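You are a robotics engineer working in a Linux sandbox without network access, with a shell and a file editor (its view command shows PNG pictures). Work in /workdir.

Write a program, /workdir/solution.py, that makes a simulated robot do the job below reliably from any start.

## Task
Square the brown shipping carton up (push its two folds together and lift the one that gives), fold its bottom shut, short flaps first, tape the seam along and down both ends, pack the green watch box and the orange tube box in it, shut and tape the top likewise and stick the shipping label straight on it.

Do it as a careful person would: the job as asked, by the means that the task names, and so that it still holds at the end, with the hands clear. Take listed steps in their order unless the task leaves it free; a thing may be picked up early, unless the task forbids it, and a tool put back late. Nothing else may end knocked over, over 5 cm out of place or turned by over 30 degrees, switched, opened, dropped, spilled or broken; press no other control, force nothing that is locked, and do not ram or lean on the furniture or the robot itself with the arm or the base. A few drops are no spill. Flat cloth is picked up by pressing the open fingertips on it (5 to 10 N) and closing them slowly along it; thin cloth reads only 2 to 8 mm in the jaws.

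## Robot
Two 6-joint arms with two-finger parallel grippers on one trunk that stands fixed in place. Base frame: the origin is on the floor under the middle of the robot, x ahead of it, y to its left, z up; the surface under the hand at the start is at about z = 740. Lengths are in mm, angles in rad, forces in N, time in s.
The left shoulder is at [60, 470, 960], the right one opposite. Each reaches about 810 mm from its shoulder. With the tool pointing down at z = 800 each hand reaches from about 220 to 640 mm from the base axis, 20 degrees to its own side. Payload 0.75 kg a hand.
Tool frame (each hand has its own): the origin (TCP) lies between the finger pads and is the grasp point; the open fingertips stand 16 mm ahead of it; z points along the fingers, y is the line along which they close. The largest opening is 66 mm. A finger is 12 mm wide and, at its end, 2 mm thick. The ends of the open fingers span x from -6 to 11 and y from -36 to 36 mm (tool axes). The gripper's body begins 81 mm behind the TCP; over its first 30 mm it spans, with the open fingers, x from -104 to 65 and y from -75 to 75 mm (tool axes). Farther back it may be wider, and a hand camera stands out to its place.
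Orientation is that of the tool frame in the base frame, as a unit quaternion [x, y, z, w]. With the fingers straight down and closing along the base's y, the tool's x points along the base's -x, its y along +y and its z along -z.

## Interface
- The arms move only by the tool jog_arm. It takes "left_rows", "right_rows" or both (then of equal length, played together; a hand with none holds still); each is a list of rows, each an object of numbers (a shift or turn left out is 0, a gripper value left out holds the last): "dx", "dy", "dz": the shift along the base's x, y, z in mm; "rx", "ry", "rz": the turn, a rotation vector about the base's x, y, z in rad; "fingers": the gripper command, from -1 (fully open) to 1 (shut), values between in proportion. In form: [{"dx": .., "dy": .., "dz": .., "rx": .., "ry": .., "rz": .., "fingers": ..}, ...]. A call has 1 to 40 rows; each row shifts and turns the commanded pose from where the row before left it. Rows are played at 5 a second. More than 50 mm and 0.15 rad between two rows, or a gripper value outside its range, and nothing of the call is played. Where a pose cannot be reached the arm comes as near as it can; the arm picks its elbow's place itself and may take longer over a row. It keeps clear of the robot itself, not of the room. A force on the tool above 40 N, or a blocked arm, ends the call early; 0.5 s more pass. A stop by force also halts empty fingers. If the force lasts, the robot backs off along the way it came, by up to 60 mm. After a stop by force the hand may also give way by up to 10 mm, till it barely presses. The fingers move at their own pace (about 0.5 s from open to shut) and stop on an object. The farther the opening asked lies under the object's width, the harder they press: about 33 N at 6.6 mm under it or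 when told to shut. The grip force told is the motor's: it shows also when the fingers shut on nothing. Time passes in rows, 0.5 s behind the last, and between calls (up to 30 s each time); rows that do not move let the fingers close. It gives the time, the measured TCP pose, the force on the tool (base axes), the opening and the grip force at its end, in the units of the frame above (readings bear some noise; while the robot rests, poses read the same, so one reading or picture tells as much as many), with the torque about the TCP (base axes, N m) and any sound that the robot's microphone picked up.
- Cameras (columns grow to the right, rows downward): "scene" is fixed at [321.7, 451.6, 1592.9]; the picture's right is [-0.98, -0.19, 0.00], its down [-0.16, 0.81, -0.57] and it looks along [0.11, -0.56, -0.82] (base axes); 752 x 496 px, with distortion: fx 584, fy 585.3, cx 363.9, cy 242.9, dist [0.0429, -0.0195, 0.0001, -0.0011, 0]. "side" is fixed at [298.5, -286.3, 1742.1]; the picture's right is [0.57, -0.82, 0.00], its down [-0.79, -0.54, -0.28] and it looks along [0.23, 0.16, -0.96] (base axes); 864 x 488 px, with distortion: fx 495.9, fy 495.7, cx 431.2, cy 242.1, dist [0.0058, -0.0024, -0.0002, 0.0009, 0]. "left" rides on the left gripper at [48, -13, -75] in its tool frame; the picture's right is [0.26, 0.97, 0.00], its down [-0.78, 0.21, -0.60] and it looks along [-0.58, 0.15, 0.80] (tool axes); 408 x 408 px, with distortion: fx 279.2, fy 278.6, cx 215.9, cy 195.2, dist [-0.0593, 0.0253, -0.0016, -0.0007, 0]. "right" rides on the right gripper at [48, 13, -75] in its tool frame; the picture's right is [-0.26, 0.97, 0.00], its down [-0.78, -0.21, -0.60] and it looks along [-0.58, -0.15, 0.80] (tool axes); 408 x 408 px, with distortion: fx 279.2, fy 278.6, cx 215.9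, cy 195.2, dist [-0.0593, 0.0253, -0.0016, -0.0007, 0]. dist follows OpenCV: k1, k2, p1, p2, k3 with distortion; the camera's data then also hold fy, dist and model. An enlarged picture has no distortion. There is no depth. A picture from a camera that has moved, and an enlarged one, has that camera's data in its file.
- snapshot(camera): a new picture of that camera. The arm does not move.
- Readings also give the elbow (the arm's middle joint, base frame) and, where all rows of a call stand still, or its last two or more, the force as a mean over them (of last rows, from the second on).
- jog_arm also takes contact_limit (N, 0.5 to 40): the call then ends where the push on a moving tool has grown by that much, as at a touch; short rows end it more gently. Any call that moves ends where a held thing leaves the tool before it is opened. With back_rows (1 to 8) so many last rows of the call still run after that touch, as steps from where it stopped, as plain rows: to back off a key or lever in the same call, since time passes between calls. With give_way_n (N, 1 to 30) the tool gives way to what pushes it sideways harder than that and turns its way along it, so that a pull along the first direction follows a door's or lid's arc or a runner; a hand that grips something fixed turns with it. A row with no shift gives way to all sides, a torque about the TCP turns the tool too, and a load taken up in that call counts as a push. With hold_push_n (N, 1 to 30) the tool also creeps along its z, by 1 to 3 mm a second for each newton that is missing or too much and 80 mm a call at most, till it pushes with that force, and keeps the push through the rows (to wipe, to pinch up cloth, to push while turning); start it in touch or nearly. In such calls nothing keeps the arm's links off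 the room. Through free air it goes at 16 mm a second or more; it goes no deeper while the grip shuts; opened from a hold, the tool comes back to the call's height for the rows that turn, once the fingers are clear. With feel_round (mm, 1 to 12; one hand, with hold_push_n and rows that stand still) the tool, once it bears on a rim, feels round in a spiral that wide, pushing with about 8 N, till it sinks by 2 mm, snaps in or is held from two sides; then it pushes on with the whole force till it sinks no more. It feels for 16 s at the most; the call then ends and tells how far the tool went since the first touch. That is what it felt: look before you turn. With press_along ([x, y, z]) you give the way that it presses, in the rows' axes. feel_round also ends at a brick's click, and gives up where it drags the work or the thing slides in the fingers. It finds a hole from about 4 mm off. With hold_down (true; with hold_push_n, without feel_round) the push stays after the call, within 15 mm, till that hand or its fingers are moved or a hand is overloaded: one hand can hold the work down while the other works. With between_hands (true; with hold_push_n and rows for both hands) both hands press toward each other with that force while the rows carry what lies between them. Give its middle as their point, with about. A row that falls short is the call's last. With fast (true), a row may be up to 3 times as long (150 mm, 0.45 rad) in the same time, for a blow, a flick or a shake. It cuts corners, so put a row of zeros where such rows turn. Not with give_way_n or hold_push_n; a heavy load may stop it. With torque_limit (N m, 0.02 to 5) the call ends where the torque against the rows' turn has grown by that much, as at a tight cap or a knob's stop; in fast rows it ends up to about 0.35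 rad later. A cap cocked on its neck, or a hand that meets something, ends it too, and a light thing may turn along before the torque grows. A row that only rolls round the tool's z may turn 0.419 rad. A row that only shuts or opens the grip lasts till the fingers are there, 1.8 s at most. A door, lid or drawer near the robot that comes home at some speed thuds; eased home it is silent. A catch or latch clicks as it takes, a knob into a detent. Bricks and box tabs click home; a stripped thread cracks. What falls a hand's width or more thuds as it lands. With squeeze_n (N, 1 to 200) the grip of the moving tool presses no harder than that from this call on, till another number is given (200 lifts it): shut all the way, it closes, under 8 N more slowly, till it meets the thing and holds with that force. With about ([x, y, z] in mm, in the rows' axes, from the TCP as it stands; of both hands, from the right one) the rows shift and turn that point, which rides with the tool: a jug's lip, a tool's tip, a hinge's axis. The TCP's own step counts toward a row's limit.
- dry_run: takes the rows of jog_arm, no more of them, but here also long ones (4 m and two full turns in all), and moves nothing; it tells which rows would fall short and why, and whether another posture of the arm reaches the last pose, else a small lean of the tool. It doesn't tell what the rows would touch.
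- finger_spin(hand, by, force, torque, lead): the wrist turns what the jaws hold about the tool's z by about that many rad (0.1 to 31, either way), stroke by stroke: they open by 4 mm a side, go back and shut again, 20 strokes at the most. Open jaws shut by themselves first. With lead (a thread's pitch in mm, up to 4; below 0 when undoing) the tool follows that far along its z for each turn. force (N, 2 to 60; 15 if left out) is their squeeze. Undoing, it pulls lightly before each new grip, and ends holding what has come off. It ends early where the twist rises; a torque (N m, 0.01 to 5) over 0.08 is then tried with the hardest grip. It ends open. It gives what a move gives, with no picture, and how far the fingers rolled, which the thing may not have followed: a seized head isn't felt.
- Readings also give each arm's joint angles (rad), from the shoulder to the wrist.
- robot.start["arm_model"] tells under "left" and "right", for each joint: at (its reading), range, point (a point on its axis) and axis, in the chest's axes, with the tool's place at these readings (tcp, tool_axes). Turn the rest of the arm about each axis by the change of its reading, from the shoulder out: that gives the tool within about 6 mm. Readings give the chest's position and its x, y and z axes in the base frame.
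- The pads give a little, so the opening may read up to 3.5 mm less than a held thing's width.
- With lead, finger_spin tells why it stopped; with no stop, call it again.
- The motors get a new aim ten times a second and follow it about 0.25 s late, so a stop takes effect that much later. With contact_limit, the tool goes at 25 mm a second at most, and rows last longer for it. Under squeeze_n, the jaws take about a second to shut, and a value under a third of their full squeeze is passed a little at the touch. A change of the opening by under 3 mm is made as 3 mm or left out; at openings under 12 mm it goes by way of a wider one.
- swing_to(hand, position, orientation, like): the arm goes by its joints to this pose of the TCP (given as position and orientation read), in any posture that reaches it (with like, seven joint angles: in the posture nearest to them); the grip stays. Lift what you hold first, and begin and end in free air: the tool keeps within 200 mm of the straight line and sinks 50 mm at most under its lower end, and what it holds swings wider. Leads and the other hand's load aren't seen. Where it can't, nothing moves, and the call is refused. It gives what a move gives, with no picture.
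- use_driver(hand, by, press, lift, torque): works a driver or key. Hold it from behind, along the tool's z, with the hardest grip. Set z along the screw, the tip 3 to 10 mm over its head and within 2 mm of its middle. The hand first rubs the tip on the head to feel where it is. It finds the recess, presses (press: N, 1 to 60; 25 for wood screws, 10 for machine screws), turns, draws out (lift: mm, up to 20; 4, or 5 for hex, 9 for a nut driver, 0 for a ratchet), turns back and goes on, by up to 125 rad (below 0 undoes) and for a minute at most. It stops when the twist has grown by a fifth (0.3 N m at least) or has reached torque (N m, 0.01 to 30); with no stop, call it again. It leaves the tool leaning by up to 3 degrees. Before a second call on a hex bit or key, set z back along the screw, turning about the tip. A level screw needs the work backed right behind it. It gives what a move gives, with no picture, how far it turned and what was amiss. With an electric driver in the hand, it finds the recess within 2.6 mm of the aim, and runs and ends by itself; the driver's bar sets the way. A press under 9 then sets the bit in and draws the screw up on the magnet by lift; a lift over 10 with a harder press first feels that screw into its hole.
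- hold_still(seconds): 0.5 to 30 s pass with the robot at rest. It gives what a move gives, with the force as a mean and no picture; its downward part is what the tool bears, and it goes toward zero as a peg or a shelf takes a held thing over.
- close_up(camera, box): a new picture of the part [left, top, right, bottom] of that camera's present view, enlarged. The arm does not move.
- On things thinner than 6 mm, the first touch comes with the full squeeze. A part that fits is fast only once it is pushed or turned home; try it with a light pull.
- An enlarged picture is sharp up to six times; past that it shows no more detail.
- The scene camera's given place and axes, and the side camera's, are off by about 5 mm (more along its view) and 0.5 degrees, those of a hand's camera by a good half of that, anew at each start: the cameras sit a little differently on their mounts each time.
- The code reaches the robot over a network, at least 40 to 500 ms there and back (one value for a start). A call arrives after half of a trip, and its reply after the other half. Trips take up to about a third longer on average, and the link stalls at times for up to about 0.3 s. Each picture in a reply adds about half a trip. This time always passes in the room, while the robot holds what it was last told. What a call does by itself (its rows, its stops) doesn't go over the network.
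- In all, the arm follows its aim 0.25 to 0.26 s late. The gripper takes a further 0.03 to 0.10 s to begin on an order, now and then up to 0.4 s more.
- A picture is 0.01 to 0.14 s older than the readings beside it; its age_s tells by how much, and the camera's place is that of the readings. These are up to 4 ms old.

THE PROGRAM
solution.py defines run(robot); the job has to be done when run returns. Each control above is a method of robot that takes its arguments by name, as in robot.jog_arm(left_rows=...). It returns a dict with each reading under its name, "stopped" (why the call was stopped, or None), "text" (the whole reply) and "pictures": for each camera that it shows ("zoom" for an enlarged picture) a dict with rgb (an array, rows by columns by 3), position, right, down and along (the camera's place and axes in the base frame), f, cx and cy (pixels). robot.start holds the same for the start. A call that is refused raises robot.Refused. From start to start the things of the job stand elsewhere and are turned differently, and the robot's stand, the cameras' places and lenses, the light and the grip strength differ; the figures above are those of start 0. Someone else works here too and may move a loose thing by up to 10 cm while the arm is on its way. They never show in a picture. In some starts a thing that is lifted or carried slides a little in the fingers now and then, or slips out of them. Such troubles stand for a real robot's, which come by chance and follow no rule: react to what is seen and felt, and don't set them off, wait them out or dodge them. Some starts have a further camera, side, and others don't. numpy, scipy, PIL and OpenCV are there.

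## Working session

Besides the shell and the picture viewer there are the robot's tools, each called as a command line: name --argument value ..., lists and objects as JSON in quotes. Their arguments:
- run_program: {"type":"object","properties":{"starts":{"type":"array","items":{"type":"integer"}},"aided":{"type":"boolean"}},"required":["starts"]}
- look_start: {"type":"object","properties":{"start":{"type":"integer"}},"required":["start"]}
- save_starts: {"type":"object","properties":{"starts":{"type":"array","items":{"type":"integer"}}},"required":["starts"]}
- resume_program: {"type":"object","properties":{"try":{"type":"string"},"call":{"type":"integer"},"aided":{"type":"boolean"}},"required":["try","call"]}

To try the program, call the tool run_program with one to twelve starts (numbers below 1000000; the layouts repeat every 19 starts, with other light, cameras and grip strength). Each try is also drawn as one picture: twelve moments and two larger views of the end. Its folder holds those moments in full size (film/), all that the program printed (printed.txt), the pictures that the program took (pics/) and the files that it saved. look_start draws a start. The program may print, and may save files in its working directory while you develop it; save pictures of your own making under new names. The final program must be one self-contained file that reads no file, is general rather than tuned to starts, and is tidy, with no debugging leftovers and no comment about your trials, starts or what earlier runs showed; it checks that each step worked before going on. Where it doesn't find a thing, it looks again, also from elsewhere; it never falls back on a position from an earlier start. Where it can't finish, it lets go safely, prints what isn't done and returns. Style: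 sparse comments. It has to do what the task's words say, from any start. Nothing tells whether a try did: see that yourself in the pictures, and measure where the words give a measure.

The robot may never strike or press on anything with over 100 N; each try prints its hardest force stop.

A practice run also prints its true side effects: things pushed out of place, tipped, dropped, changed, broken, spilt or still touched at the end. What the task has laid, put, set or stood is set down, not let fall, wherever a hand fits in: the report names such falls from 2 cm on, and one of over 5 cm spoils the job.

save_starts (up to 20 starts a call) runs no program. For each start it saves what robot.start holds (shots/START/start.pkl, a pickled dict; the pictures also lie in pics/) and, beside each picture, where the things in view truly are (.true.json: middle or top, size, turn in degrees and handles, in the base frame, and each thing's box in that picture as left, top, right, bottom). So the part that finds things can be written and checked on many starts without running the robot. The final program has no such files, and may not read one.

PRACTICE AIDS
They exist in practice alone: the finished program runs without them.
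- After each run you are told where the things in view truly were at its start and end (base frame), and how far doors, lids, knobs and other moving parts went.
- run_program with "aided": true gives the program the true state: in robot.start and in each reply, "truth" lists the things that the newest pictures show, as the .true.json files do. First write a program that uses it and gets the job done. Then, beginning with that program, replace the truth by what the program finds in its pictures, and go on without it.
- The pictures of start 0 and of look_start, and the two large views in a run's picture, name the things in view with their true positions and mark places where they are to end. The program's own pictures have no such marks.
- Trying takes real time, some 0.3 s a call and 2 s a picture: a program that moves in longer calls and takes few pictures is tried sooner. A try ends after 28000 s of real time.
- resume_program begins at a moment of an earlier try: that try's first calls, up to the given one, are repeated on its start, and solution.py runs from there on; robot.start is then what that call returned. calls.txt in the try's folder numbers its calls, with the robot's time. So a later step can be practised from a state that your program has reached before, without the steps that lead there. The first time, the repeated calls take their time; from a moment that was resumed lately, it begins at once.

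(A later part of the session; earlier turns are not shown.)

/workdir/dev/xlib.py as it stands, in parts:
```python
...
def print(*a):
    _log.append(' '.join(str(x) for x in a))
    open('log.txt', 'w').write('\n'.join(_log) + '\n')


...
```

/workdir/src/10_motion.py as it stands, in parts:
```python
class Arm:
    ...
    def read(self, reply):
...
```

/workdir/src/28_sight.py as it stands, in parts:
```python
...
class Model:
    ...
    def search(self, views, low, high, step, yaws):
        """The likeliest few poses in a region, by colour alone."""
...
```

```bash
cd /workdir && cat dev/short.py && cat dev/nearpic.py && cat dev/legs.py && cat dev/lg
```

```text
import glob,re,sys
# short.py RUN [from-regex]: compact log with the gun's state
for d in sorted(glob.glob('/workdir/runs/%s*'%(sys.argv[1] or sorted(glob.glob('/workdir/runs/*'))[-1].split('/')[-1][:3]))):
    L=open(d+'/log.txt').read().split('\n'); print('##',d.split('/')[-1]); snd=''
    for a,b in zip(L,L[1:]):
        if a.startswith('  NOTE heard'): snd+=''.join({'rip':'*','snap':'S','thud':'THUD'}[w] for w in re.findall('rip|snap|thud',a))
        if re.search('TROUBLE|GAVE|TAPE|stopped|^==',a): print(a[:130])
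        if a.startswith('  match gun'): m=a[14:29]
        if 'off in gun' in b:
            g=lambda k,s=b:' '.join(re.search(k+r' \[(.*?)\]',s)[1].split())
            R=re.search(r' R \[(.*?)\]',a)
            if len(sys.argv)<3 or re.search(sys.argv[2],a): print('%-4s %-11s R[%s] true[%s] turn[%s] T[%s] op %s'%(snd,a.split(' t=')[0].strip(),' '.join(R[1].split()) if R else m,g('roller'),g('turn'),g('T'),re.search(r'op \S+ (\S+)',a)[1])); snd=''
exec(open('/workdir/dev/off2.py').read())
import glob,re
ims=[]
for r in sorted(glob.glob('/workdir/runs/%s*'%sys.argv[1])):
    fs=sorted(glob.glob(r+'/d*_carton.pkl')); n=0
    for l in open(r+'/log.txt'):
        if re.match(r'  fit',l): n+=1
        if l.startswith('  TAPE ('):
            d=undump(fs[n-1]); box=Carton(**d['true'])
            for s in (-1,1):
                P=box.at(s*108.5,0,-30)
                v=max(d['views'],key=lambda v:unit(v.cam.pos-P)@(s*box.R[:,0]))
                if unit(v.cam.pos-P)@(s*box.R[:,0])<0.03: continue
                im=rect(v.cam,box.at(s*108.5,0,0),s*box.R[:,1],Z,(-60,60),(-100,20),s=2,grid=0)
                cv2.putText(im,r.split('start')[1]+' '+'tb'[int(box.p[2]>880)]+' '+'FT'['True' in l]+' '+'nf'[s>0],(5,20),0,0.6,(255,255,0),2); ims.append(im)
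save(tile(ims,7,200,200))
exec(open('/workdir/dev/off2.py').read())
import glob
ims=[]
for r in sorted(glob.glob('/workdir/runs/%s*'%sys.argv[1])):
    best=None
    for f in sorted(glob.glob(r+'/d*_carton.pkl')):
        d=pickle.load(open(f,'rb')); t=d['true']
        if t and d['arm'] and t['p'][2]<870:
            box=Carton(**t); P=box.at(-108.5,0,-53)
            for i,v in enumerate(d['views']):
                w=unit(v['cam']['pos']-P)@-box.R[:,0]/norm(v['cam']['pos']-P)**0.3
                if best is None or w>best[0]: best=w,f,i,box
    if best:
        w,f,i,box=best; v=undump(f)['views'][i]
        im=rect(v.cam,box.at(-108.5,0,0),-box.R[:,1],Z,(-80,80),(-115,10),s=2,grid=0)
        cv2.putText(im,r.split('start')[1],(5,20),0,0.7,(255,255,0),2); ims.append(im)
save(tile(ims,4,320,250))
#!/bin/bash
# lg [run prefix] [grep pattern]
r=${1:-$(ls /workdir/runs | tail -1 | cut -c1-3)}
for d in $(ls -dv /workdir/runs/${r}*); do echo "#### $(basename $d)"; grep -E "${2:-.}" $d/log.txt; grep -A12 Traceback $d/printed.txt | tail -8; done
```

```bash
cd /workdir && python3 dev/short.py 074_start62 | cut -c1-150 | head -150
```

```text
## 074_start62
== 0 find the things t=0 calls 0 cpu 0
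== 1 square the carton t=112 calls 47 cpu 10
TROUBLE the flat has been moved
== 2 fold the far short flap of the bottom t=328 calls 168 cpu 19
  NOTE stopped in row 4 (right hand): the held thing left the tool; the commanded pose is now the measured one
== 3 fold the near short flap of the bottom t=387 calls 204 cpu 24
  NOTE stopped in row 4 (right hand): the held thing left the tool; the commanded pose is now the measured one
== 4 fold the long flaps of the bottom and tape them t=436 calls 241 cpu 29
     gun         R[  [ 421 -492]  ] true[160 -414 41] turn[-0.1 0.6 -1.1] T[-0.2 0.2 0.1] op 22.2
     ready       R[144 0 -61] true[140 -1 -65] turn[-0.1 0.8 -1.] T[0. 0.1 0.] op 22.2
     116 -52 80  R[119 -2 -58] true[120 -3 -61] turn[-0.1 0.8 0.8] T[0.1 -0.7 0.] op 22.6
*    116 -36 80  R[118 -3 -40] true[122 -3 -44] turn[-0.2 1. 1.5] T[0.1 -0.8 -0.1] op 22.6
*    116 -20 80  R[118 -2 -21] true[122 -1 -25] turn[-0.3 1.4 1.4] T[0.1 -0.7 -0.1] op 22.6
*    116 -5 80   R[118 -1 1] true[120 -2 -3] turn[-0.1 0.8 0.8] T[0.1 -0.7 -0.1] op 22.6
     121 6 80    R[112 6 10] true[115 4 6] turn[-0.1 0.6 1.1] T[0. -0.4 -0.] op 22.6
*    120 16 79   R[112 3 10] true[114 2 7] turn[-0.1 0.8 0.7] T[0.2 -0.4 0.] op 22.6
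     111 16 77   R[109 -3 16] true[110 -2 13] turn[-0.2 1.3 1.] T[0.1 -0.1 0.] op 22.6
     111 20 77   R[106 -2 20] true[104 -3 16] turn[-0.2 0.9 -0.2] T[0.1 -0.1 -0.1] op 22.4
     111 24 77   R[98 3 24] true[95 2 21] turn[-0.2 0.9 -0.7] T[0.1 0.1 -0.] op 22.2
     109 11 75   R[98 2 17] true[94 1 14] turn[-0.1 0.7 -0.8] T[-0. 0. 0.1] op 22.2
*    70 11 53    R[71 -6 16] true[72 -10 14] turn[0.1 -0.7 0.1] T[0.1 -0.6 -0.] op 22.2
     aside       R[70 -51 16] true[72 -53 14] turn[-0. 0.1 0.7] T[0.1 -0.5 0.1] op 22.4
     45 11 43    R[50 -53 16] true[53 -56 15] turn[0.1 -0.3 0.9] T[-0. -0.6 0.] op 22.2
     after       R[47 -47 15] true[50 -55 14] turn[0.3 -1.5 0.8] T[0. -0.6 0.1] op 22.4
     16 11 24    R[19 -55 14] true[22 -60 14] turn[0.2 -1.1 0.9] T[0. -0.6 0.1] op 22.4
S    -13 11 24   R[-9 -57 14] true[-6 -61 14] turn[0.2 -1.2 1.2] T[0. -0.8 0.1] op 22.4
     -42 11 24   R[-37 -59 14] true[-35 -66 14] turn[0.3 -1.8 1.] T[0.1 -0.8 0.1] op 22.4
     -71 11 24   R[-66 -62 13] true[-63 -67 15] turn[0.3 -1.5 1.5] T[0.1 -0.8 0.1] op 22.4
     -100 11 24  R[-94 -65 9] true[-89 -71 15] turn[0.4 -2. 2.5] T[0.1 -0.9 0.2] op 22.8
     -121 11 24  R[-121 -65 0] true[-123 -74 -7] turn[0.5 -2.7 -1.5] T[0. 0.3 0.1] op 22.0
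     -121 -6 24  R[-119 -60 -13] true[-120 -69 -18] turn[0.5 -2.6 -1.] T[0. 0.4 0.] op 21.9
     -116 -12 24 R[-114 -57 -15] true[-122 -77 -28] turn[1. -5.6 -3.8] T[0. 0.9 -0.1] op 22.0
     -116 -24 24 R[-114 -55 -26] true[-121 -74 -40] turn[0.9 -5.1 -3.8] T[-0. 1. -0.1] op 22.2
     -116 -36 24 R[-113 -56 -38] true[-122 -77 -52] turn[1. -5.6 -3.9] T[-0. 1.1 -0.] op 22.2
     -116 -52 24 R[-113 -56 -54] true[-123 -78 -70] turn[1. -5.8 -4.6] T[0. 1.1 0.] op 22.2
     near leg    R[-113 -56 -54] true[-123 -78 -70] turn[1. -5.8 -4.6] T[0. 1.1 0.] op 22.2
     taped       R[-147 -60 46] true[-156 -82 31] turn[1. -5.5 -4.3] T[0.1 0.3 0.1] op 22.2
  TAPE (False,)
TROUBLE the flaps are not shut
     gun         R[  [ 423 -493]  ] true[186 -387 45] turn[-0.1 0.5 -0.8] T[-0.1 0.3 0.] op 22.0
     ready       R[145 -1 -61] true[141 -4 -66] turn[-0.1 0.5 -0.7] T[0.1 0.1 -0.1] op 22.0
     116 -52 80  R[119 -3 -55] true[122 -6 -61] turn[-0.1 0.4 1.] T[0. -0.6 0.] op 22.4
*    116 -36 80  R[118 -3 -39] true[120 -4 -44] turn[-0.2 0.9 1.2] T[0.1 -0.8 -0.1] op 22.4
*    116 -20 80  R[117 -1 -18] true[121 -5 -23] turn[-0. 0.2 1.5] T[0.1 -0.8 -0.] op 22.4
*    116 -5 80   R[117 -1 -6] true[121 -4 -10] turn[-0.1 0.4 1.4] T[0.2 -0.8 -0.1] op 22.4
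     120 6 80    R[108 8 15] true[113 3 10] turn[0. -0.1 1.8] T[0.1 -0.3 -0.1] op 22.4
*    119 16 79   R[107 5 17] true[107 3 12] turn[-0.1 0.6 0.3] T[0. -0. 0.1] op 22.2
     110 16 77   R[99 1 18] true[97 1 14] turn[-0.2 1.2 -0.3] T[0.1 0.1 0.] op 22.0
     108 11 75   R[98 1 18] true[97 -1 14] turn[-0.1 0.7 -0.3] T[-0.1 -0. 0.1] op 22.0
*    70 11 50    R[69 -6 17] true[72 -8 14] turn[-0.1 0.3 0.7] T[0.1 -0.6 0.1] op 22.2
*    aside       R[69 -13 16] true[72 -19 13] turn[0.1 -0.8 0.6] T[0. -0.6 0.1] op 22.0
     55 11 43    R[54 -8 15] true[57 -14 13] turn[0.2 -1. 0.7] T[0. -0.4 0.1] op 22.2
     after       R[52 -3 14] true[57 -14 15] turn[0.5 -2.6 1.5] T[0.1 -0.6 0.1] op 22.2
     24 11 24    R[21 -6 13] true[26 -14 15] turn[0.3 -1.7 1.6] T[-0. -0.7 0.1] op 22.2
     -7 11 24    R[-9 -7 13] true[-5 -14 14] turn[0.3 -1.8 1.2] T[0. -0.8 0.2] op 22.2
S    -38 11 24   R[-40 -7 13] true[-36 -17 13] turn[0.4 -2.5 1.] T[0.1 -0.8 0.1] op 22.2
     -69 11 24   R[-69 -7 9] true[-65 -20 13] turn[0.6 -3.4 1.9] T[0. -0.8 0.2] op 22.4
     -100 11 24  R[-99 -6 8] true[-93 -20 15] turn[0.7 -3.7 2.9] T[0. -0.9 0.2] op 22.4
     -121 11 24  R[-124 -6 -2] true[-129 -26 -8] turn[1. -5.6 -1.7] T[0.1 0.3 0.1] op 21.7
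     -121 -6 24  R[-125 3 -14] true[-129 -16 -22] turn[1. -5.5 -2.2] T[0.1 0.3 -0.1] op 21.7
     -116 -12 24 R[-103 -3 -12] true[-125 -43 -35] turn[2.2 -11.8 -7.8] T[0.1 0.8 -0.] op 20.9
     -116 -12 24 R[-98 3 -17] true[-124 -39 -43] turn[2.3 -12.4 -9.5] T[0.1 0.8 -0.3] op 21.3
     -116 -12 24 R[-93 6 -15] true[-126 -39 -46] turn[2.4 -13.3 -11.3] T[0. 0.9 -0.4] op 21.9
     -116 -24 24 R[-91 6 -28] true[-125 -38 -60] turn[2.5 -13.5 -11.5] T[0. 1. -0.3] op 22.0
     -116 -36 24 R[-90 4 -40] true[-127 -42 -74] turn[2.6 -14. -12.7] T[-0. 1.1 -0.2] op 22.0
     -116 -52 24 R[-89 4 -56] true[-126 -42 -90] turn[2.5 -13.9 -12.6] T[0. 1.1 -0.2] op 22.2
     near leg    R[-89 4 -56] true[-126 -42 -90] turn[2.5 -13.9 -12.6] T[0. 1.1 -0.2] op 22.2
     taped       R[-146 8 46] true[-178 -39 15] turn[2.5 -13.7 -10.8] T[0.2 0.3 0.1] op 21.7
  TAPE (False,)
     gun         R[  [ 427 -495]  ] true[177 -391 43] turn[-0. 0.3 -1.1] T[-0.1 0.3 0.1] op 22.0
     ready       R[144 2 -61] true[141 -2 -66] turn[-0. 0. -0.6] T[0. 0.1 -0.] op 22.0
     116 -52 80  R[118 3 -54] true[122 0 -59] turn[-0. 0.2 1.2] T[0.1 -0.7 0.] op 22.4
*    116 -36 80  R[116 0 -39] true[121 -5 -44] turn[0.1 -0.4 1.7] T[0.1 -0.8 -0.] op 22.6
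*    116 -20 80  R[116 1 -21] true[121 -3 -25] turn[-0. 0.1 1.7] T[0.2 -0.9 -0.] op 22.6
*    116 -5 80   R[116 1 -1] true[121 -4 -5] turn[0.1 -0.5 1.8] T[0.2 -0.8 -0.] op 22.6
*    119 6 80    R[109 7 12] true[115 2 8] turn[0.1 -0.5 1.9] T[0.1 -0.4 -0.] op 22.6
     118 16 79   R[108 6 15] true[110 2 11] turn[-0. 0.2 0.9] T[0.1 -0.2 -0.] op 22.4
     109 16 77   R[99 2 18] true[99 1 13] turn[-0.1 0.8 0.1] T[0.1 0.1 0.] op 22.0
     107 11 75   R[98 2 18] true[99 1 13] turn[-0.2 0.9 0.5] T[0. -0. 0.1] op 22.0
*    70 11 51    R[69 -1 16] true[72 -4 13] turn[-0. 0. 0.4] T[0. -0.5 0.] op 22.2
*    aside       R[68 -12 15] true[72 -23 14] turn[0.5 -2.7 1.2] T[0. -0.6 0.1] op 22.0
     45 11 40    R[42 -9 14] true[45 -21 14] turn[0.6 -3.1 1.1] T[0. -0.5 0.1] op 22.0
     after       R[44 -4 12] true[48 -20 13] turn[0.7 -3.8 1.2] T[-0.1 -0.8 0.1] op 22.2
     16 11 22    R[13 -7 11] true[16 -23 14] turn[0.7 -4.1 1.5] T[-0. -0.6 0.1] op 22.2
     -13 11 22   R[-14 -6 10] true[-11 -19 15] turn[0.7 -3.8 1.9] T[-0. -0.8 0.1] op 22.2
S    -42 11 22   R[-43 -6 10] true[-40 -22 13] turn[0.8 -4.3 1.3] T[0. -0.8 0.2] op 22.2
     -71 11 22   R[-71 -6 8] true[-67 -23 15] turn[0.9 -4.9 2.4] T[-0. -0.9 0.1] op 22.4
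     -100 11 22  R[-99 -5 7] true[-95 -22 14] turn[0.9 -5. 2.6] T[-0.1 -0.9 0.1] op 22.4
     -121 11 22  R[-125 -3 -2] true[-145 -27 -28] turn[1.3 -7.2 -9.1] T[0.1 0.3 0.1] op 21.7
     -121 -6 22  R[-125 4 -14] true[-143 -21 -39] turn[1.4 -7.5 -8.8] T[0.1 0.3 -0.1] op 21.7
     -116 -12 22 R[-102 -2 -10] true[-122 -28 -38] turn[1.4 -7.5 -9.8] T[0.1 0.4 -0.2] op 21.7
     -116 -12 22 R[-93 7 -13] true[-123 -34 -46] turn[2.3 -12.6 -11.7] T[0.2 0.7 -0.2] op 22.2
     -116 -12 22 R[-85 6 -12] true[-126 -55 -44] turn[3.6 -19.8 -11.8] T[0.1 0.7 -0.4] op 22.2
     -116 -24 22 R[-85 9 -25] true[-126 -55 -58] turn[3.7 -20.3 -12.2] T[0. 0.8 -0.4] op 22.2
     -116 -36 22 R[-84 6 -37] true[-126 -58 -70] turn[3.8 -20.6 -12.3] T[-0. 1. -0.3] op 22.2
     -116 -52 22 R[-83 4 -53] true[-126 -60 -86] turn[3.7 -20.6 -12.2] T[0. 0.9 -0.2] op 22.2
     near leg    R[-83 4 -53] true[-126 -60 -86] turn[3.7 -20.6 -12.2] T[0. 0.9 -0.2] op 22.2
     taped       R[-146 7 45] true[-187 -56 12] turn[3.6 -19.9 -12.1] T[0.2 0.3 0.1] op 22.2
  TAPE (False,)
     gun         R[  [ 427 -500]  ] true[169 -380 43] turn[0. -0.1 -0.8] T[-0.1 0.4 0.] op 22.0
     ready       R[144 0 -64] true[140 -4 -69] turn[-0. 0. -0.9] T[-0. 0.1 -0.1] op 22.0
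     116 -52 80  R[118 -1 -53] true[122 -2 -58] turn[-0.1 0.8 1.7] T[0. -0.7 0.] op 22.4
*    116 -36 80  R[117 -1 -37] true[122 -5 -41] turn[-0. 0. 2.] T[0.2 -0.8 -0.1] op 22.6
*    116 -20 80  R[117 -3 -21] true[120 -6 -25] turn[-0.1 0.4 1.3] T[0.2 -0.8 -0.1] op 22.6
*    116 -5 80   R[116 0 -3] true[121 -5 -7] turn[0. -0.3 1.9] T[0.1 -0.7 -0.1] op 22.6
*    119 6 80    R[109 7 12] true[115 4 8] turn[-0.1 0.3 2.] T[0.1 -0.4 -0.1] op 22.6
     118 16 79   R[107 6 16] true[112 1 12] turn[0.1 -0.4 1.5] T[0.1 -0.2 -0.] op 22.4
     109 16 77   R[100 2 18] true[99 0 13] turn[-0.1 0.8 0.] T[0. 0.2 0.] op 22.0
     107 11 75   R[98 0 18] true[98 -2 13] turn[-0.1 0.4 0.2] T[0.2 -0.1 0.] op 22.0
**   70 11 55    R[69 -2 17] true[70 -4 13] turn[-0.1 0.5 0.2] T[0.1 -0.5 0.] op 22.2
*    aside       R[67 -4 16] true[70 -16 15] turn[0.6 -3.2 0.9] T[0. -0.5 0.] op 22.0
     47 11 47    R[44 -2 15] true[47 -14 14] turn[0.6 -3.3 0.8] T[-0. -0.3 0.1] op 22.0
     25 11 40    R[21 0 14] true[23 -12 14] turn[0.6 -3.1 0.6] T[-0. -0.4 0.1] op 22.0
     after       R[20 5 14] true[25 -15 15] turn[0.9 -4.9 1.3] T[-0.1 -0.6 -0.] op 22.0
     -6 11 22    R[-10 1 12] true[-7 -16 15] turn[0.9 -4.7 1.4] T[0. -0.7 0.2] op 22.0
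S    -37 11 22   R[-40 2 12] true[-37 -16 15] turn[1. -5.3 1.7] T[0. -0.7 0.2] op 22.2
     -68 11 22   R[-70 0 9] true[-68 -18 13] turn[1. -5.4 1.8] T[0. -0.9 0.2] op 22.4
     -100 11 22  R[-99 2 8] true[-96 -17 14] turn[1. -5.7 2.3] T[-0. -0.9 0.2] op 22.4
     -121 11 22  R[-126 3 -3] true[-146 -21 -29] turn[1.3 -7.3 -9.] T[0.1 0.3 0.1] op 21.7
     -121 -6 22  R[-125 11 -14] true[-144 -12 -40] turn[1.2 -6.9 -9.3] T[0.1 0.3 -0.1] op 21.7
     -116 -12 22 R[-103 5 -9] true[-121 -18 -35] turn[1.3 -6.9 -9.2] T[0.1 0.4 -0.1] op 21.7
     -116 -12 22 R[-95 11 -16] true[-122 -22 -49] turn[1.8 -10. -11.7] T[0.1 0.7 -0.2] op 22.2
     -116 -12 22 R[-85 13 -13] true[-126 -46 -47] turn[3.5 -19. -12.6] T[0.1 0.6 -0.3] op 22.4
     -116 -24 22 R[-85 17 -25] true[-126 -45 -59] turn[3.6 -19.7 -12.4] T[-0. 0.8 -0.4] op 22.4
     -116 -36 22 R[-84 13 -37] true[-126 -48 -70] turn[3.6 -20. -12.3] T[-0.1 0.9 -0.3] op 22.4
     -116 -52 22 R[-84 11 -52] true[-127 -52 -86] turn[3.7 -20.4 -12.6] T[-0.1 0.9 -0.3] op 22.4
     near leg    R[-84 11 -52] true[-127 -52 -86] turn[3.7 -20.4 -12.6] T[-0.1 0.9 -0.3] op 22.4
     taped       R[-146 17 45] true[-187 -45 11] turn[3.6 -19.7 -12.7] T[0.2 0.3 0.] op 22.4
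  TAPE (False,)
TROUBLE the tape does not run all along the seam
     gun         R[  [ 430 -498]  ] true[196 -420 46] turn[-0.1 0.4 -0.8] T[-0.1 0.3 0.] op 22.2
     ready       R[146 -3 -60] true[142 -6 -64] turn[-0. 0.1 -0.7] T[-0. 0.1 -0.] op 22.2
     116 -52 80  R[119 -3 -54] true[122 -7 -60] turn[-0. 0.1 1.3] T[0. -0.6 0.] op 22.4
*    116 -36 80  R[118 -5 -40] true[120 -8 -44] turn[-0. 0.2 1.1] T[0.1 -0.8 -0.] op 22.4
*    116 -20 80  R[118 -3 -21] true[120 -6 -26] turn[-0.1 0.4 1.] T[0.1 -0.8 -0.] op 22.4
*    116 -5 80   R[118 -1 -4] true[120 -4 -9] turn[-0.1 0.3 1.] T[0.1 -0.7 -0.1] op 22.4
     121 6 80    R[107 6 16] true[110 4 11] turn[-0.1 0.5 1.1] T[0.1 -0.3 -0.] op 22.4
     120 16 79   R[107 5 17] true[110 4 12] turn[-0.2 1.1 1.2] T[0.1 -0.1 -0.] op 22.4
     111 16 77   R[100 -1 18] true[99 0 14] turn[-0.3 1.7 -0.] T[-0. 0.1 0.1] op 22.4
*    109 11 75   R[99 -2 18] true[97 -1 14] turn[-0.3 1.5 -0.2] T[0. -0. 0.1] op 22.4
**   70 11 55    R[68 -6 17] true[71 -6 14] turn[-0.1 0.6 0.6] T[0. -0.5 0.1] op 22.2
     aside       R[65 -12 16] true[67 -22 13] turn[0.4 -2.3 0.6] T[0. -0.5 0.1] op 22.2
     52 11 49    R[48 -8 15] true[52 -19 15] turn[0.5 -2.6 1.1] T[-0.1 -0.4 0.] op 22.2
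     35 11 43    R[30 -7 14] true[34 -18 14] turn[0.5 -2.7 1.] T[0. -0.4 0.1] op 22.2
     after       R[30 -2 13] true[35 -21 15] turn[1. -5.2 1.6] T[0. -0.5 0.1] op 22.2
     1 11 24     R[-2 -3 10] true[1 -20 14] turn[0.8 -4.6 1.8] T[-0. -0.7 0.1] op 22.2
S    -32 11 24   R[-35 -5 10] true[-32 -22 15] turn[0.9 -5.1 2.1] T[-0. -0.7 0.1] op 22.4
     -66 11 24   R[-68 -6 7] true[-63 -27 15] turn[1.1 -6.3 3.] T[-0.1 -0.8 0.2] op 22.6
     -100 11 24  R[-100 -3 5] true[-95 -24 15] turn[1.2 -6.5 3.3] T[-0.1 -0.8 0.1] op 22.6Traceback (most recent call last):
  File "/workdir/dev/short.py", line 12, in <module>
    if len(sys.argv)<3 or re.search(sys.argv[2],a): print('%-4s %-11s R[%s] true[%s] turn[%s] T[%s] op %s'%(snd,a.split(' t=')[0].strip(),' '.join(R[1].split()) if R else m,g('roller'),g('turn'),g('T'),re.search(r'op \S+ (\S+)',a)[1])); snd=''
                                                    ~~~~~^^^^^^^^^^^^^^^^^^^^^^^^^^^^^^^^^^^^^^^^^^^^^^^^^^^^^^^^^^^^^^^^^^^^^^^^^^^^^^^^^^^^^^^^^^^^^^^^^^^^^^^^^^^^^^^^^^^^^^^^^^^^^^^^^^^^^^^^^^^^^^^^^^^^^^^^^^^^^^^^^^^^^^^^^^^^^^^^^^
BrokenPipeError: [Errno 32] Broken pipe
```

```bash
cd /workdir && python3 dev/nearpic.py 074_start6[267] && echo ok
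```

```text
ok
```

```bash
cd /workdir && cat src/65_shut.py
```

```text
ACROSS, ASIDE = (-8, -22), (8, 50)  # where the left fingertip holds the shut flaps, before and after the first tape is on


class Shutting(Squaring):
    on_seam = False

    def crease(self, bend, sides):
        """Bends flaps in or out; sides: arm -> side. The back of a finger bears on the flap's edge, so the push is nearly upright."""
        rig, box = self.rig, self.carton
        sense, slope, beyond, ways = np.sign(bend), 15, 24, {}
        angles = np.r_[np.linspace(0, sense * min(abs(bend), 90 - slope), 7), np.linspace(90, bend, 4) if bend > 90 else []]
        for arm, side in sides.items():
            _, along, out, _ = box.hinge(side)

            def fold(lean, flip, aside):
                way, R0 = [], rot(rad(lean) * pointing(sense * out, slope - 90)) @ chisel(sense * out, WEDGE + slope, flip)
                R1 = rot(rad(0.7 * lean) * out) @ chisel(out, 90, flip)
                ahead = R0 @ vec(0, flip * math.sin(rad(WEDGE)), math.cos(rad(WEDGE))) * beyond
                for a in sense * np.maximum(sense * angles, sense * box.upper[side]):
                    past = max(0, a - 90 + slope)
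                    edge = box.on_flap(side, a, FLAP, aside, CARD * (sense > 0))[0]
                    way.append(with_point(vec(0, -2 * flip, 16), edge + rot(-rad(past) * along) @ ahead, rot(past / 50 * unrot(R1 @ R0.T)) @ R0))
                return [(way[0][0] + 20 * Z, R0)] + way

            sign = -1 if side == NEAR else 1
            options = [(sign * l, f, sign * y) for l in (0, 15, 30, -15) for y in (0, -12, 12, -24) for f in (1, -1)]
            others = np.delete(box.panels(), [side, 4 + side], 0)
            _, ways[arm], q = self.choose(arm, fold, options, self.around(arm, ('carton',), [others]), -4, opening=0)
            arm.tip = TIP
            self.travel(arm, q, SHUT)
        self.carton_still_there()
        rig.settle(*sides)
        rig.move({arm: way[1:2] for arm, way in ways.items()}, step=7)
        for i, a in enumerate(angles):
            rig.move({arm: [way[1 + i]] for arm, way in ways.items()}, loads=dict.fromkeys(sides, -np.interp(abs(a), (22, 50), (22, 4)) * Z), step=5, rest=2 * (i == 0))
            self.note('fold %d' % a)
        rig.move({arm: way[-2:-5:-1] for arm, way in ways.items()}, loads=dict.fromkeys(sides, 0 * Z), step=12)
        for arm, side in sides.items():
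            self.leave(arm, 30 * Z, 70 * Z)
            box.upper[side] = 0.55 * (bend - 11 * sense)
        box.skew *= 0.4
        self.note('creased')

    def nip(self, side):
        """Squeezes a folded short flap against its wall."""
        rig, right, box = self.rig, self.right, self.carton
        hinge, along, out, _ = box.hinge(side)
        right.tip = TIP

        def straddle(lean, flip, aside):
            R = rot(rad(lean) * out) @ frame(-Z, flip * out)
            return [with_point(TIP, hinge + aside * along + x * out + z * Z, R) for x, z in ((-20, 55), (-22, -34), (-3, -34))]

        sign = 1 if side == FAR else -1
        options = [(sign * l, f, sign * y) for l in (18, 26, 10, 0) for y in (0, -12, 12) for f in (1, -1)]
        others = np.delete(box.panels(), [side, 4 + side], 0)
        option, way, q = self.choose(right, straddle, options, self.around(right, ('carton',), [others]), -4, opening=[65, 65, 14])
        self.travel(right, q, OPEN)
        self.carton_still_there()
        rig.settle(right)
        rig.move({right: way[1:2]}, loads={right: -3 * Z}, step=10)
        self.note('astride')
        if right.point[2] > box.p[2] - 20:
            raise Trouble('a finger landed on the wall')
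        for t in (0.33, 0.66, 1):
            rig.move({right: [(way[1][0] + t * (way[2][0] - way[1][0]), None)]}, {right: 1 - (65 - 53 * t) / 33}, step=4, squeeze_n=14, rest=2)
            self.note('nip %.1f' % t)
        rig.move({right: way[1:2]}, {right: OPEN}, {right: 0 * Z}, step=8, squeeze_n=200)
        rig.move({right: way[:1]}, step=15)
        box.upper[side] = 92
        self.note('nipped')

    def fold_long_flaps(self):
        """The hands push the long flaps against each other, so that the carton stays put."""
        rig, left, right, box = self.rig, self.left, self.right, self.carton
        sides, r = {left: LEFT, right: RIGHT}, 54
        start = box.upper[[LEFT, RIGHT]]
        even = max(45, start.max())
        bends = np.linspace(0, even - start.min(), 9)
        angles = np.vstack([np.minimum(start + bends[:, None], even), np.linspace((even, even), (90, 90), 5)[1:]]).T
        ways, loads = {}, {}
        for (arm, side), turning in zip(sides.items(), angles):
            sign = 1 if arm is left else -1

            def push(heading, flip):
                way = [with_point(TIP, box.on_flap(side, a, r, 8 if arm is left else 22, CARD + off)[0],
                                  chisel(box.heading(-sign * (90 - heading)), np.clip(a + 48, 8, 35 if arm is left else 42), flip))
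                       for a, off in [(turning[0], 22)] + [(a, 1) for a in turning]]
                return way + [self.pressing(x, y, up, 35, heading, flip) for x, y in (ACROSS, ASIDE) for up in (0, 20) if arm is left] \
                    + [self.pressing(*ASIDE, 0, 58, heading, flip)] * (arm is left)

            option, ways[arm], q = self.choose(arm, push, [(h, f) for h in ((12, 25, 0) if arm is left else (0, -12, 12)) for f in (1, -1)],
                                               self.around(arm, ('carton', 'arm')), opening=0)
            loads[arm] = [-box.on_flap(side, a, 0)[1] * min(260, 20 + 7 * (a - turning[0])) / r for a in turning]
            arm.tip = TIP
            self.travel(arm, q, SHUT)
            if arm is left:
                self.holding = option
        self.carton_still_there()
        rig.settle(left, right)
        for i in range(len(angles[0])):
            rig.move({arm: [way[1 + i]] for arm, way in ways.items()}, loads={arm: f[i] for arm, f in loads.items()}, step=8)
            self.note('fold %d %d' % tuple(angles[:, i]))
        rig.move({left: [(None, None)], right: [(None, None)]}, loads={left: -6 * Z, right: -10 * Z}, rest=2)
        box.upper[:] = 90
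        self.note('folded')
        if max(left.point[2], right.point[2]) > box.p[2] + 22:
            raise Trouble('the long flaps did not go down')

    def pressing(self, x, y, up, pitch, heading, flip):
        return with_point(TIP, self.carton.at(x, y, CARD + 2 + up), chisel(self.carton.heading(heading - 90), pitch, flip))

    def hold_seam(self):
        """The back of the left finger slides across the seam and holds both flaps."""
        way = [self.pressing(ACROSS[0], y, up, pitch, *self.holding) for y, up, pitch in ((15, 4, 28), (ACROSS[1], 4, 28), (ACROSS[1], 0, 35))]
        self.rig.move({self.left: way}, loads={self.left: [-5 * Z, -5 * Z, -14 * Z]}, step=6, rest=2)
        self.on_seam = True
        self.note('palm')
        if self.left.opening > 0.8:
            raise Trouble('a finger caught in the seam')
        self.leave(self.right, 20 * Z, 60 * Z - 60 * self.carton.R[:, 1])
        self.see_carton(self.right)
        if self.carton.upper.min() < 72:
            raise Trouble('the flaps are not shut')

    def release_seam(self):
        """The finger rolls onto its tip first, since lifted flat it may cling to the card."""
        left, self.on_seam = self.left, False
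        x, y, _ = (left.point - self.carton.p) @ self.carton.R
        self.rig.move({left: [self.pressing(x, y, up, 58, *self.holding) for up in (0, 25)]}, loads={left: [-8 * Z, 0 * Z]}, step=8, turn=0.07)
        self.leave(left, 50 * Z + 40 * Y)

    def fold_short_flap(self, side):
        """Bent far enough, the flap stays lying flat."""
        right = self.right
        if self.carton.upper[side] < 48:
            self.bring_carton(self.place, 20)
            self.crease(125, {right: side})
            self.see_carton(right)
        if 40 < self.carton.upper[side] < 82:
            self.nip(side)
            self.see_carton(right)
        if self.carton.upper[side] < 76:
            raise Trouble('a short flap does not lie flat')

    def splay(self):
        """Both long flaps at once, so that the carton does not tip."""
        if self.carton.upper[[LEFT, RIGHT]].max() > -22:
            self.crease(-80, {self.left: LEFT, self.right: RIGHT})
            self.park(self.left)
            self.see_carton(self.right)
        if self.carton.upper[[LEFT, RIGHT]].max() > -18:
            raise Trouble('the long flaps do not stay apart')
```

```bash
cd /workdir && cat > dev/tapes.py <<'E'
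import glob,re,sys
# one line per taping: true roller y along the way, sounds
for d in sorted(glob.glob('/workdir/runs/%s*'%sys.argv[1])):
    L=open(d+'/log.txt').read().split('\n'); line=''; snd=''; stage=''
    for a,b in zip(L,L[1:]):
        if a.startswith('== '): stage=a.split()[1]
        if a.startswith('  NOTE heard'): snd+=''.join({'rip':'*','snap':'S','thud':'T'}[w] for w in re.findall('rip|snap|thud',a))
        if a.startswith('TROUBLE'): 
            if line: print(d[-2:],stage,line,'!!',a[8:50]); line=''
        if a.startswith('  TAPE'): print(d[-2:],stage,line,'OK' if 'True' in a else 'FALSE'); line=''
        if 'off in gun' in b:
            tag=a.split(' t=')[0].strip()
            g=lambda k,s=b:[float(x) for x in re.search(k+r' \[(.*?)\]',s)[1].split()]
            R=re.search(r' R \[(.*?)\]',a); ro=g('roller')
            Ry=float(R[1].split()[1]) if R else 0
            if tag=='gun': snd=''; line+='|'
            elif tag.startswith('70 ') or tag in('aside','after') or tag.startswith('-100 '): line+='%s %s:%d/%d '%(snd,tag.split()[0][:4],Ry,ro[1]); snd=''
            elif tag.startswith('-116 -12') : line+='%s n:%d/%d,%d '%(snd,Ry,ro[1],ro[2]); snd=''
            elif tag=='near leg': line+='%s end:%d,%d '%(snd,ro[1],ro[2]); snd=''
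E
python3 dev/tapes.py 074 | cut -c1-190 | awk '{c[$1$2]++; if (c[$1$2]<=2) print}'; echo; python3 dev/tapes.py 061 | cut -c1-190
```

```text
57 4 |****** 70:-6/-1  asid:-7/-6 **** afte:2/-3 *** -100:-2/-5  n:4/-4,-23 * n:10/3,-29 * end:4,-65  OK
57 11 |*S****** 70:-4/0  asid:-4/-1 *** afte:6/6 *** -100:-3/-7  -100:2/-4  n:1/-25,-37  n:9/-30,-47  n:11/-32,-53 S end:-37,-92  FALSE
57 11 |*S***** 70:-7/-4  asid:-7/-4 **** afte:5/4 * -100:-4/-11  n:5/-21,-35  n:3/-26,-47  n:11/-20,-54 S* end:-26,-97  FALSE
58 4 |****** 70:-8/-5  asid:-5/-5 * afte:5/-2 **** -100:0/-9 ** n:9/-4,-26 * end:-7,-68  OK
58 11 |*S****** 70:-3/-6  asid:-3/-6 *** afte:6/-7  -100:-3/-21 S n:3/-22,-34  n:8/-27,-47  n:7/-59,-47  end:-56,-77  FALSE
58 11 |*S***** 70:-4/-4  asid:-4/-4 *** afte:6/-3 * -100:1/-16 S n:3/-23,-39  n:13/-24,-48  n:10/-54,-48  end:-53,-80  FALSE
59 4 | !! the tape gun was held up
60 4 | !! the right hand cannot reach [ 536.  -88. 1
60 4 | !! the right hand cannot reach [ 533.  -77. 1
60 11 |*S***** 70:0/10  asid:0/10 **** afte:3/14 ** -100:-4/7 * n:8/7,-26 *S* end:4,-65  OK
61 4 |****** 70:-1/-3  asid:-4/-25  afte:2/-31 S -100:-4/-30  n:0/-37,-32  n:7/-44,-38  n:9/-49,-40  end:-68,-80  !! the left hand cannot reach [ 358. -156.  9
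62 4 |***** 70:-6/-10  asid:-51/-53  afte:-47/-55 S -100:-65/-71  n:-57/-77,-28  end:-78,-70  FALSE
62 4 |***** 70:-6/-8 * asid:-13/-19  afte:-3/-14 S -100:-6/-20  n:-3/-43,-35  n:3/-39,-43  n:6/-39,-46  end:-42,-90  FALSE
63 4 | FALSE
63 4 |**** 70:-1/7  asid:-4/-5 *** afte:1/-5 **** -100:-6/-12 S* n:7/-8,-32 * end:-14,-73  FALSE
63 11 |*S****** 70:-4/-4  asid:-4/-4 *** afte:6/1 ** -100:-2/-11 * n:10/-4,-28 *S** end:-7,-70  OK
65 4 |****** 70:-5/-8  asid:-7/-27  afte:2/9 S** -100:0/-27 S n:4/-39,-29  n:11/-50,-37  n:17/-50,-38  end:-62,-79  FALSE
65 4 |***** 70:-3/0 * asid:-7/-7 **** afte:0/25 **** -100:0/-1 * n:12/-6,-30 * end:-10,-68  OK
65 11 |*S***** 70:-7/-6  asid:-6/-6 *** afte:5/16 *** -100:4/-1 * n:16/-10,-28 *S* end:-11,-62  OK
66 4 |****** 70:-4/-6 * asid:-5/-22  afte:4/-22 S -100:-3/-27  n:-1/-43,-28  n:5/-54,-35  n:13/-55,-38  end:-63,-78  FALSE
66 4 |***** 70:-3/-2  asid:-6/-20  afte:1/-25 S -100:-3/-28  n:-2/-37,-30  n:1/-49,-38  n:11/-54,-40  end:-61,-81  FALSE
67 4 |**** 70:-7/-4  asid:-51/-55  afte:-48/-51 S -100:-59/-62  -100:-54/-60  n:-51/-63,-23  end:-61,-63  FALSE
67 4 |***** 70:2/0  asid:-9/-31  afte:0/-23 S -100:-11/-44  n:-9/-46,-34  n:-3/-50,-44  n:0/-68,-46  end:-79,-82  FALSE
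68 4 |***** 70:-12/-12  !! the roller caught on the far corner

39 4 |***** 70:-5/-1  asid:-6/-1 *** afte:3/0 **** -100:2/0 * n:4/-5,-22 * end:-9,-61  OK
39 11 |*S***** 70:-6/0  asid:-6/0 ***** afte:4/4 ** -100:-3/0 ** n:3/2,-21 *S* end:-5,-60  OK
40 4 |**** 70:-7/0  asid:-6/0 **** afte:1/3 ** -100:-4/-1 * n:-2/-6,-18 * end:-8,-56  OK
40 11 |*S***** 70:-7/0  asid:-7/1 ***** afte:2/4 * -100:-4/3  -100:-1/4 * n:1/0,-18 *S* end:-4,-57  OK
41 4 |***** 70:-6/-6  asid:-5/-4 **** afte:4/14 *** -100:0/-1 * n:2/-2,-12 ** end:-4,-53  OK
41 11 |*S***** 70:-6/-9  asid:-7/-9 ****** afte:2/9 * -100:-4/-3 * n:-2/-1,-22 *S* end:-10,-86  OK
43 4 |***** 70:-3/2  asid:-2/2 ***** afte:0/-1 *** -100:-3/-2 ** n:1/-10,-21 * end:-15,-61  OK
43 11 |*S* 70:-1/4  asid:-1/4 **** afte:5/5 *** -100:-5/-1  -100:1/2 * n:-4/-8,-41  n:-4/-17,-50 S* n:-2/-19,-55 *S*S* end:-19,-88  !! something slipped out of the right hand
43 11 | FALSE
43 11 |**** 70:-5/-4  asid:-5/-4 **** afte:4/-1 * -100:-3/-4 ** n:4/-7,-25 *S* end:-13,-62  OK
44 4 | !! something slipped out of the right hand
44 4 | !! something slipped out of the right hand
46 4 |***** 70:-9/0  asid:-9/-2 **** afte:2/32 *** -100:-1/-2 * n:2/-10,-23  end:-29,-75  OK
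46 11 |*S***** 70:-8/-2  asid:-8/-2 ****** afte:2/18 * -100:-3/1 * n:6/5,-17 *S* end:-1,-54  OK
49 4 |*** 70:-5/-1  asid:-5/-1 ***** afte:2/5 *** -100:-4/-1 ** n:2/-5,-20 * end:-5,-57  OK
49 11 |*S***** 70:-8/-1  asid:-8/-1 **** afte:3/7 *** -100:-3/3 * n:0/3,-23 *S** end:-8,-72  FALSE
49 11 |*S****** 70:-7/-3  asid:-7/-4 ***** afte:4/1 * -100:1/0  -100:3/1 * n:6/-2,-19 *S* end:-12,-58  OK
50 4 |**** 70:-9/-8  asid:-8/-8 ***** afte:0/-6 ** -100:-4/-11 * n:-3/-17,-20  end:-22,-84  OK
50 11 |*S**** 70:-8/-8  asid:-7/-8 ***** afte:6/1  -100:-1/-4  -100:4/1 * n:3/-3,-27  n:-1/-6,-36 * n:1/-7,-43 S** end:-11,-87  FALSE
50 11 |*S***** 70:-8/-2  asid:-8/-2 ***** afte:3/1  -100:-1/0  -100:2/3 * n:-4/-8,-27 * n:-3/-9,-39  n:1/-11,-43 S** end:-19,-89  FALSE
50 11 |**** 70:-5/2  asid:-3/3  !! the right wrist cannot swing over (it foun
50 11 |*S**** 70:-7/0  asid:-5/1  !! the right wrist cannot swing over (it foun
50 11 |*S*** 70:-2/8  asid:0/11  !! the right wrist cannot swing over (it foun
50 11 |**** 70:-7/-6 * asid:-5/-5  !! the right wrist cannot swing over (it foun
54 4 |***** 70:-5/2  asid:-4/1 **** afte:5/9 *** -100:-3/-1  -100:0/1 * n:2/-2,-17 ** end:-7,-54  OK
54 11 |**** 70:-4/2  asid:-4/2 ***** afte:6/7 *** -100:-2/-2  -100:1/1 * n:6/-1,-21 *S* end:-6,-60  OK
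55 4 |**** 70:-3/8  asid:-3/6 *** afte:5/16 **** -100:0/5  n:-6/-12,-32  n:-2/-16,-42  n:0/-20,-50 S end:-23,-84  !! the carton is not to be seen standing
```

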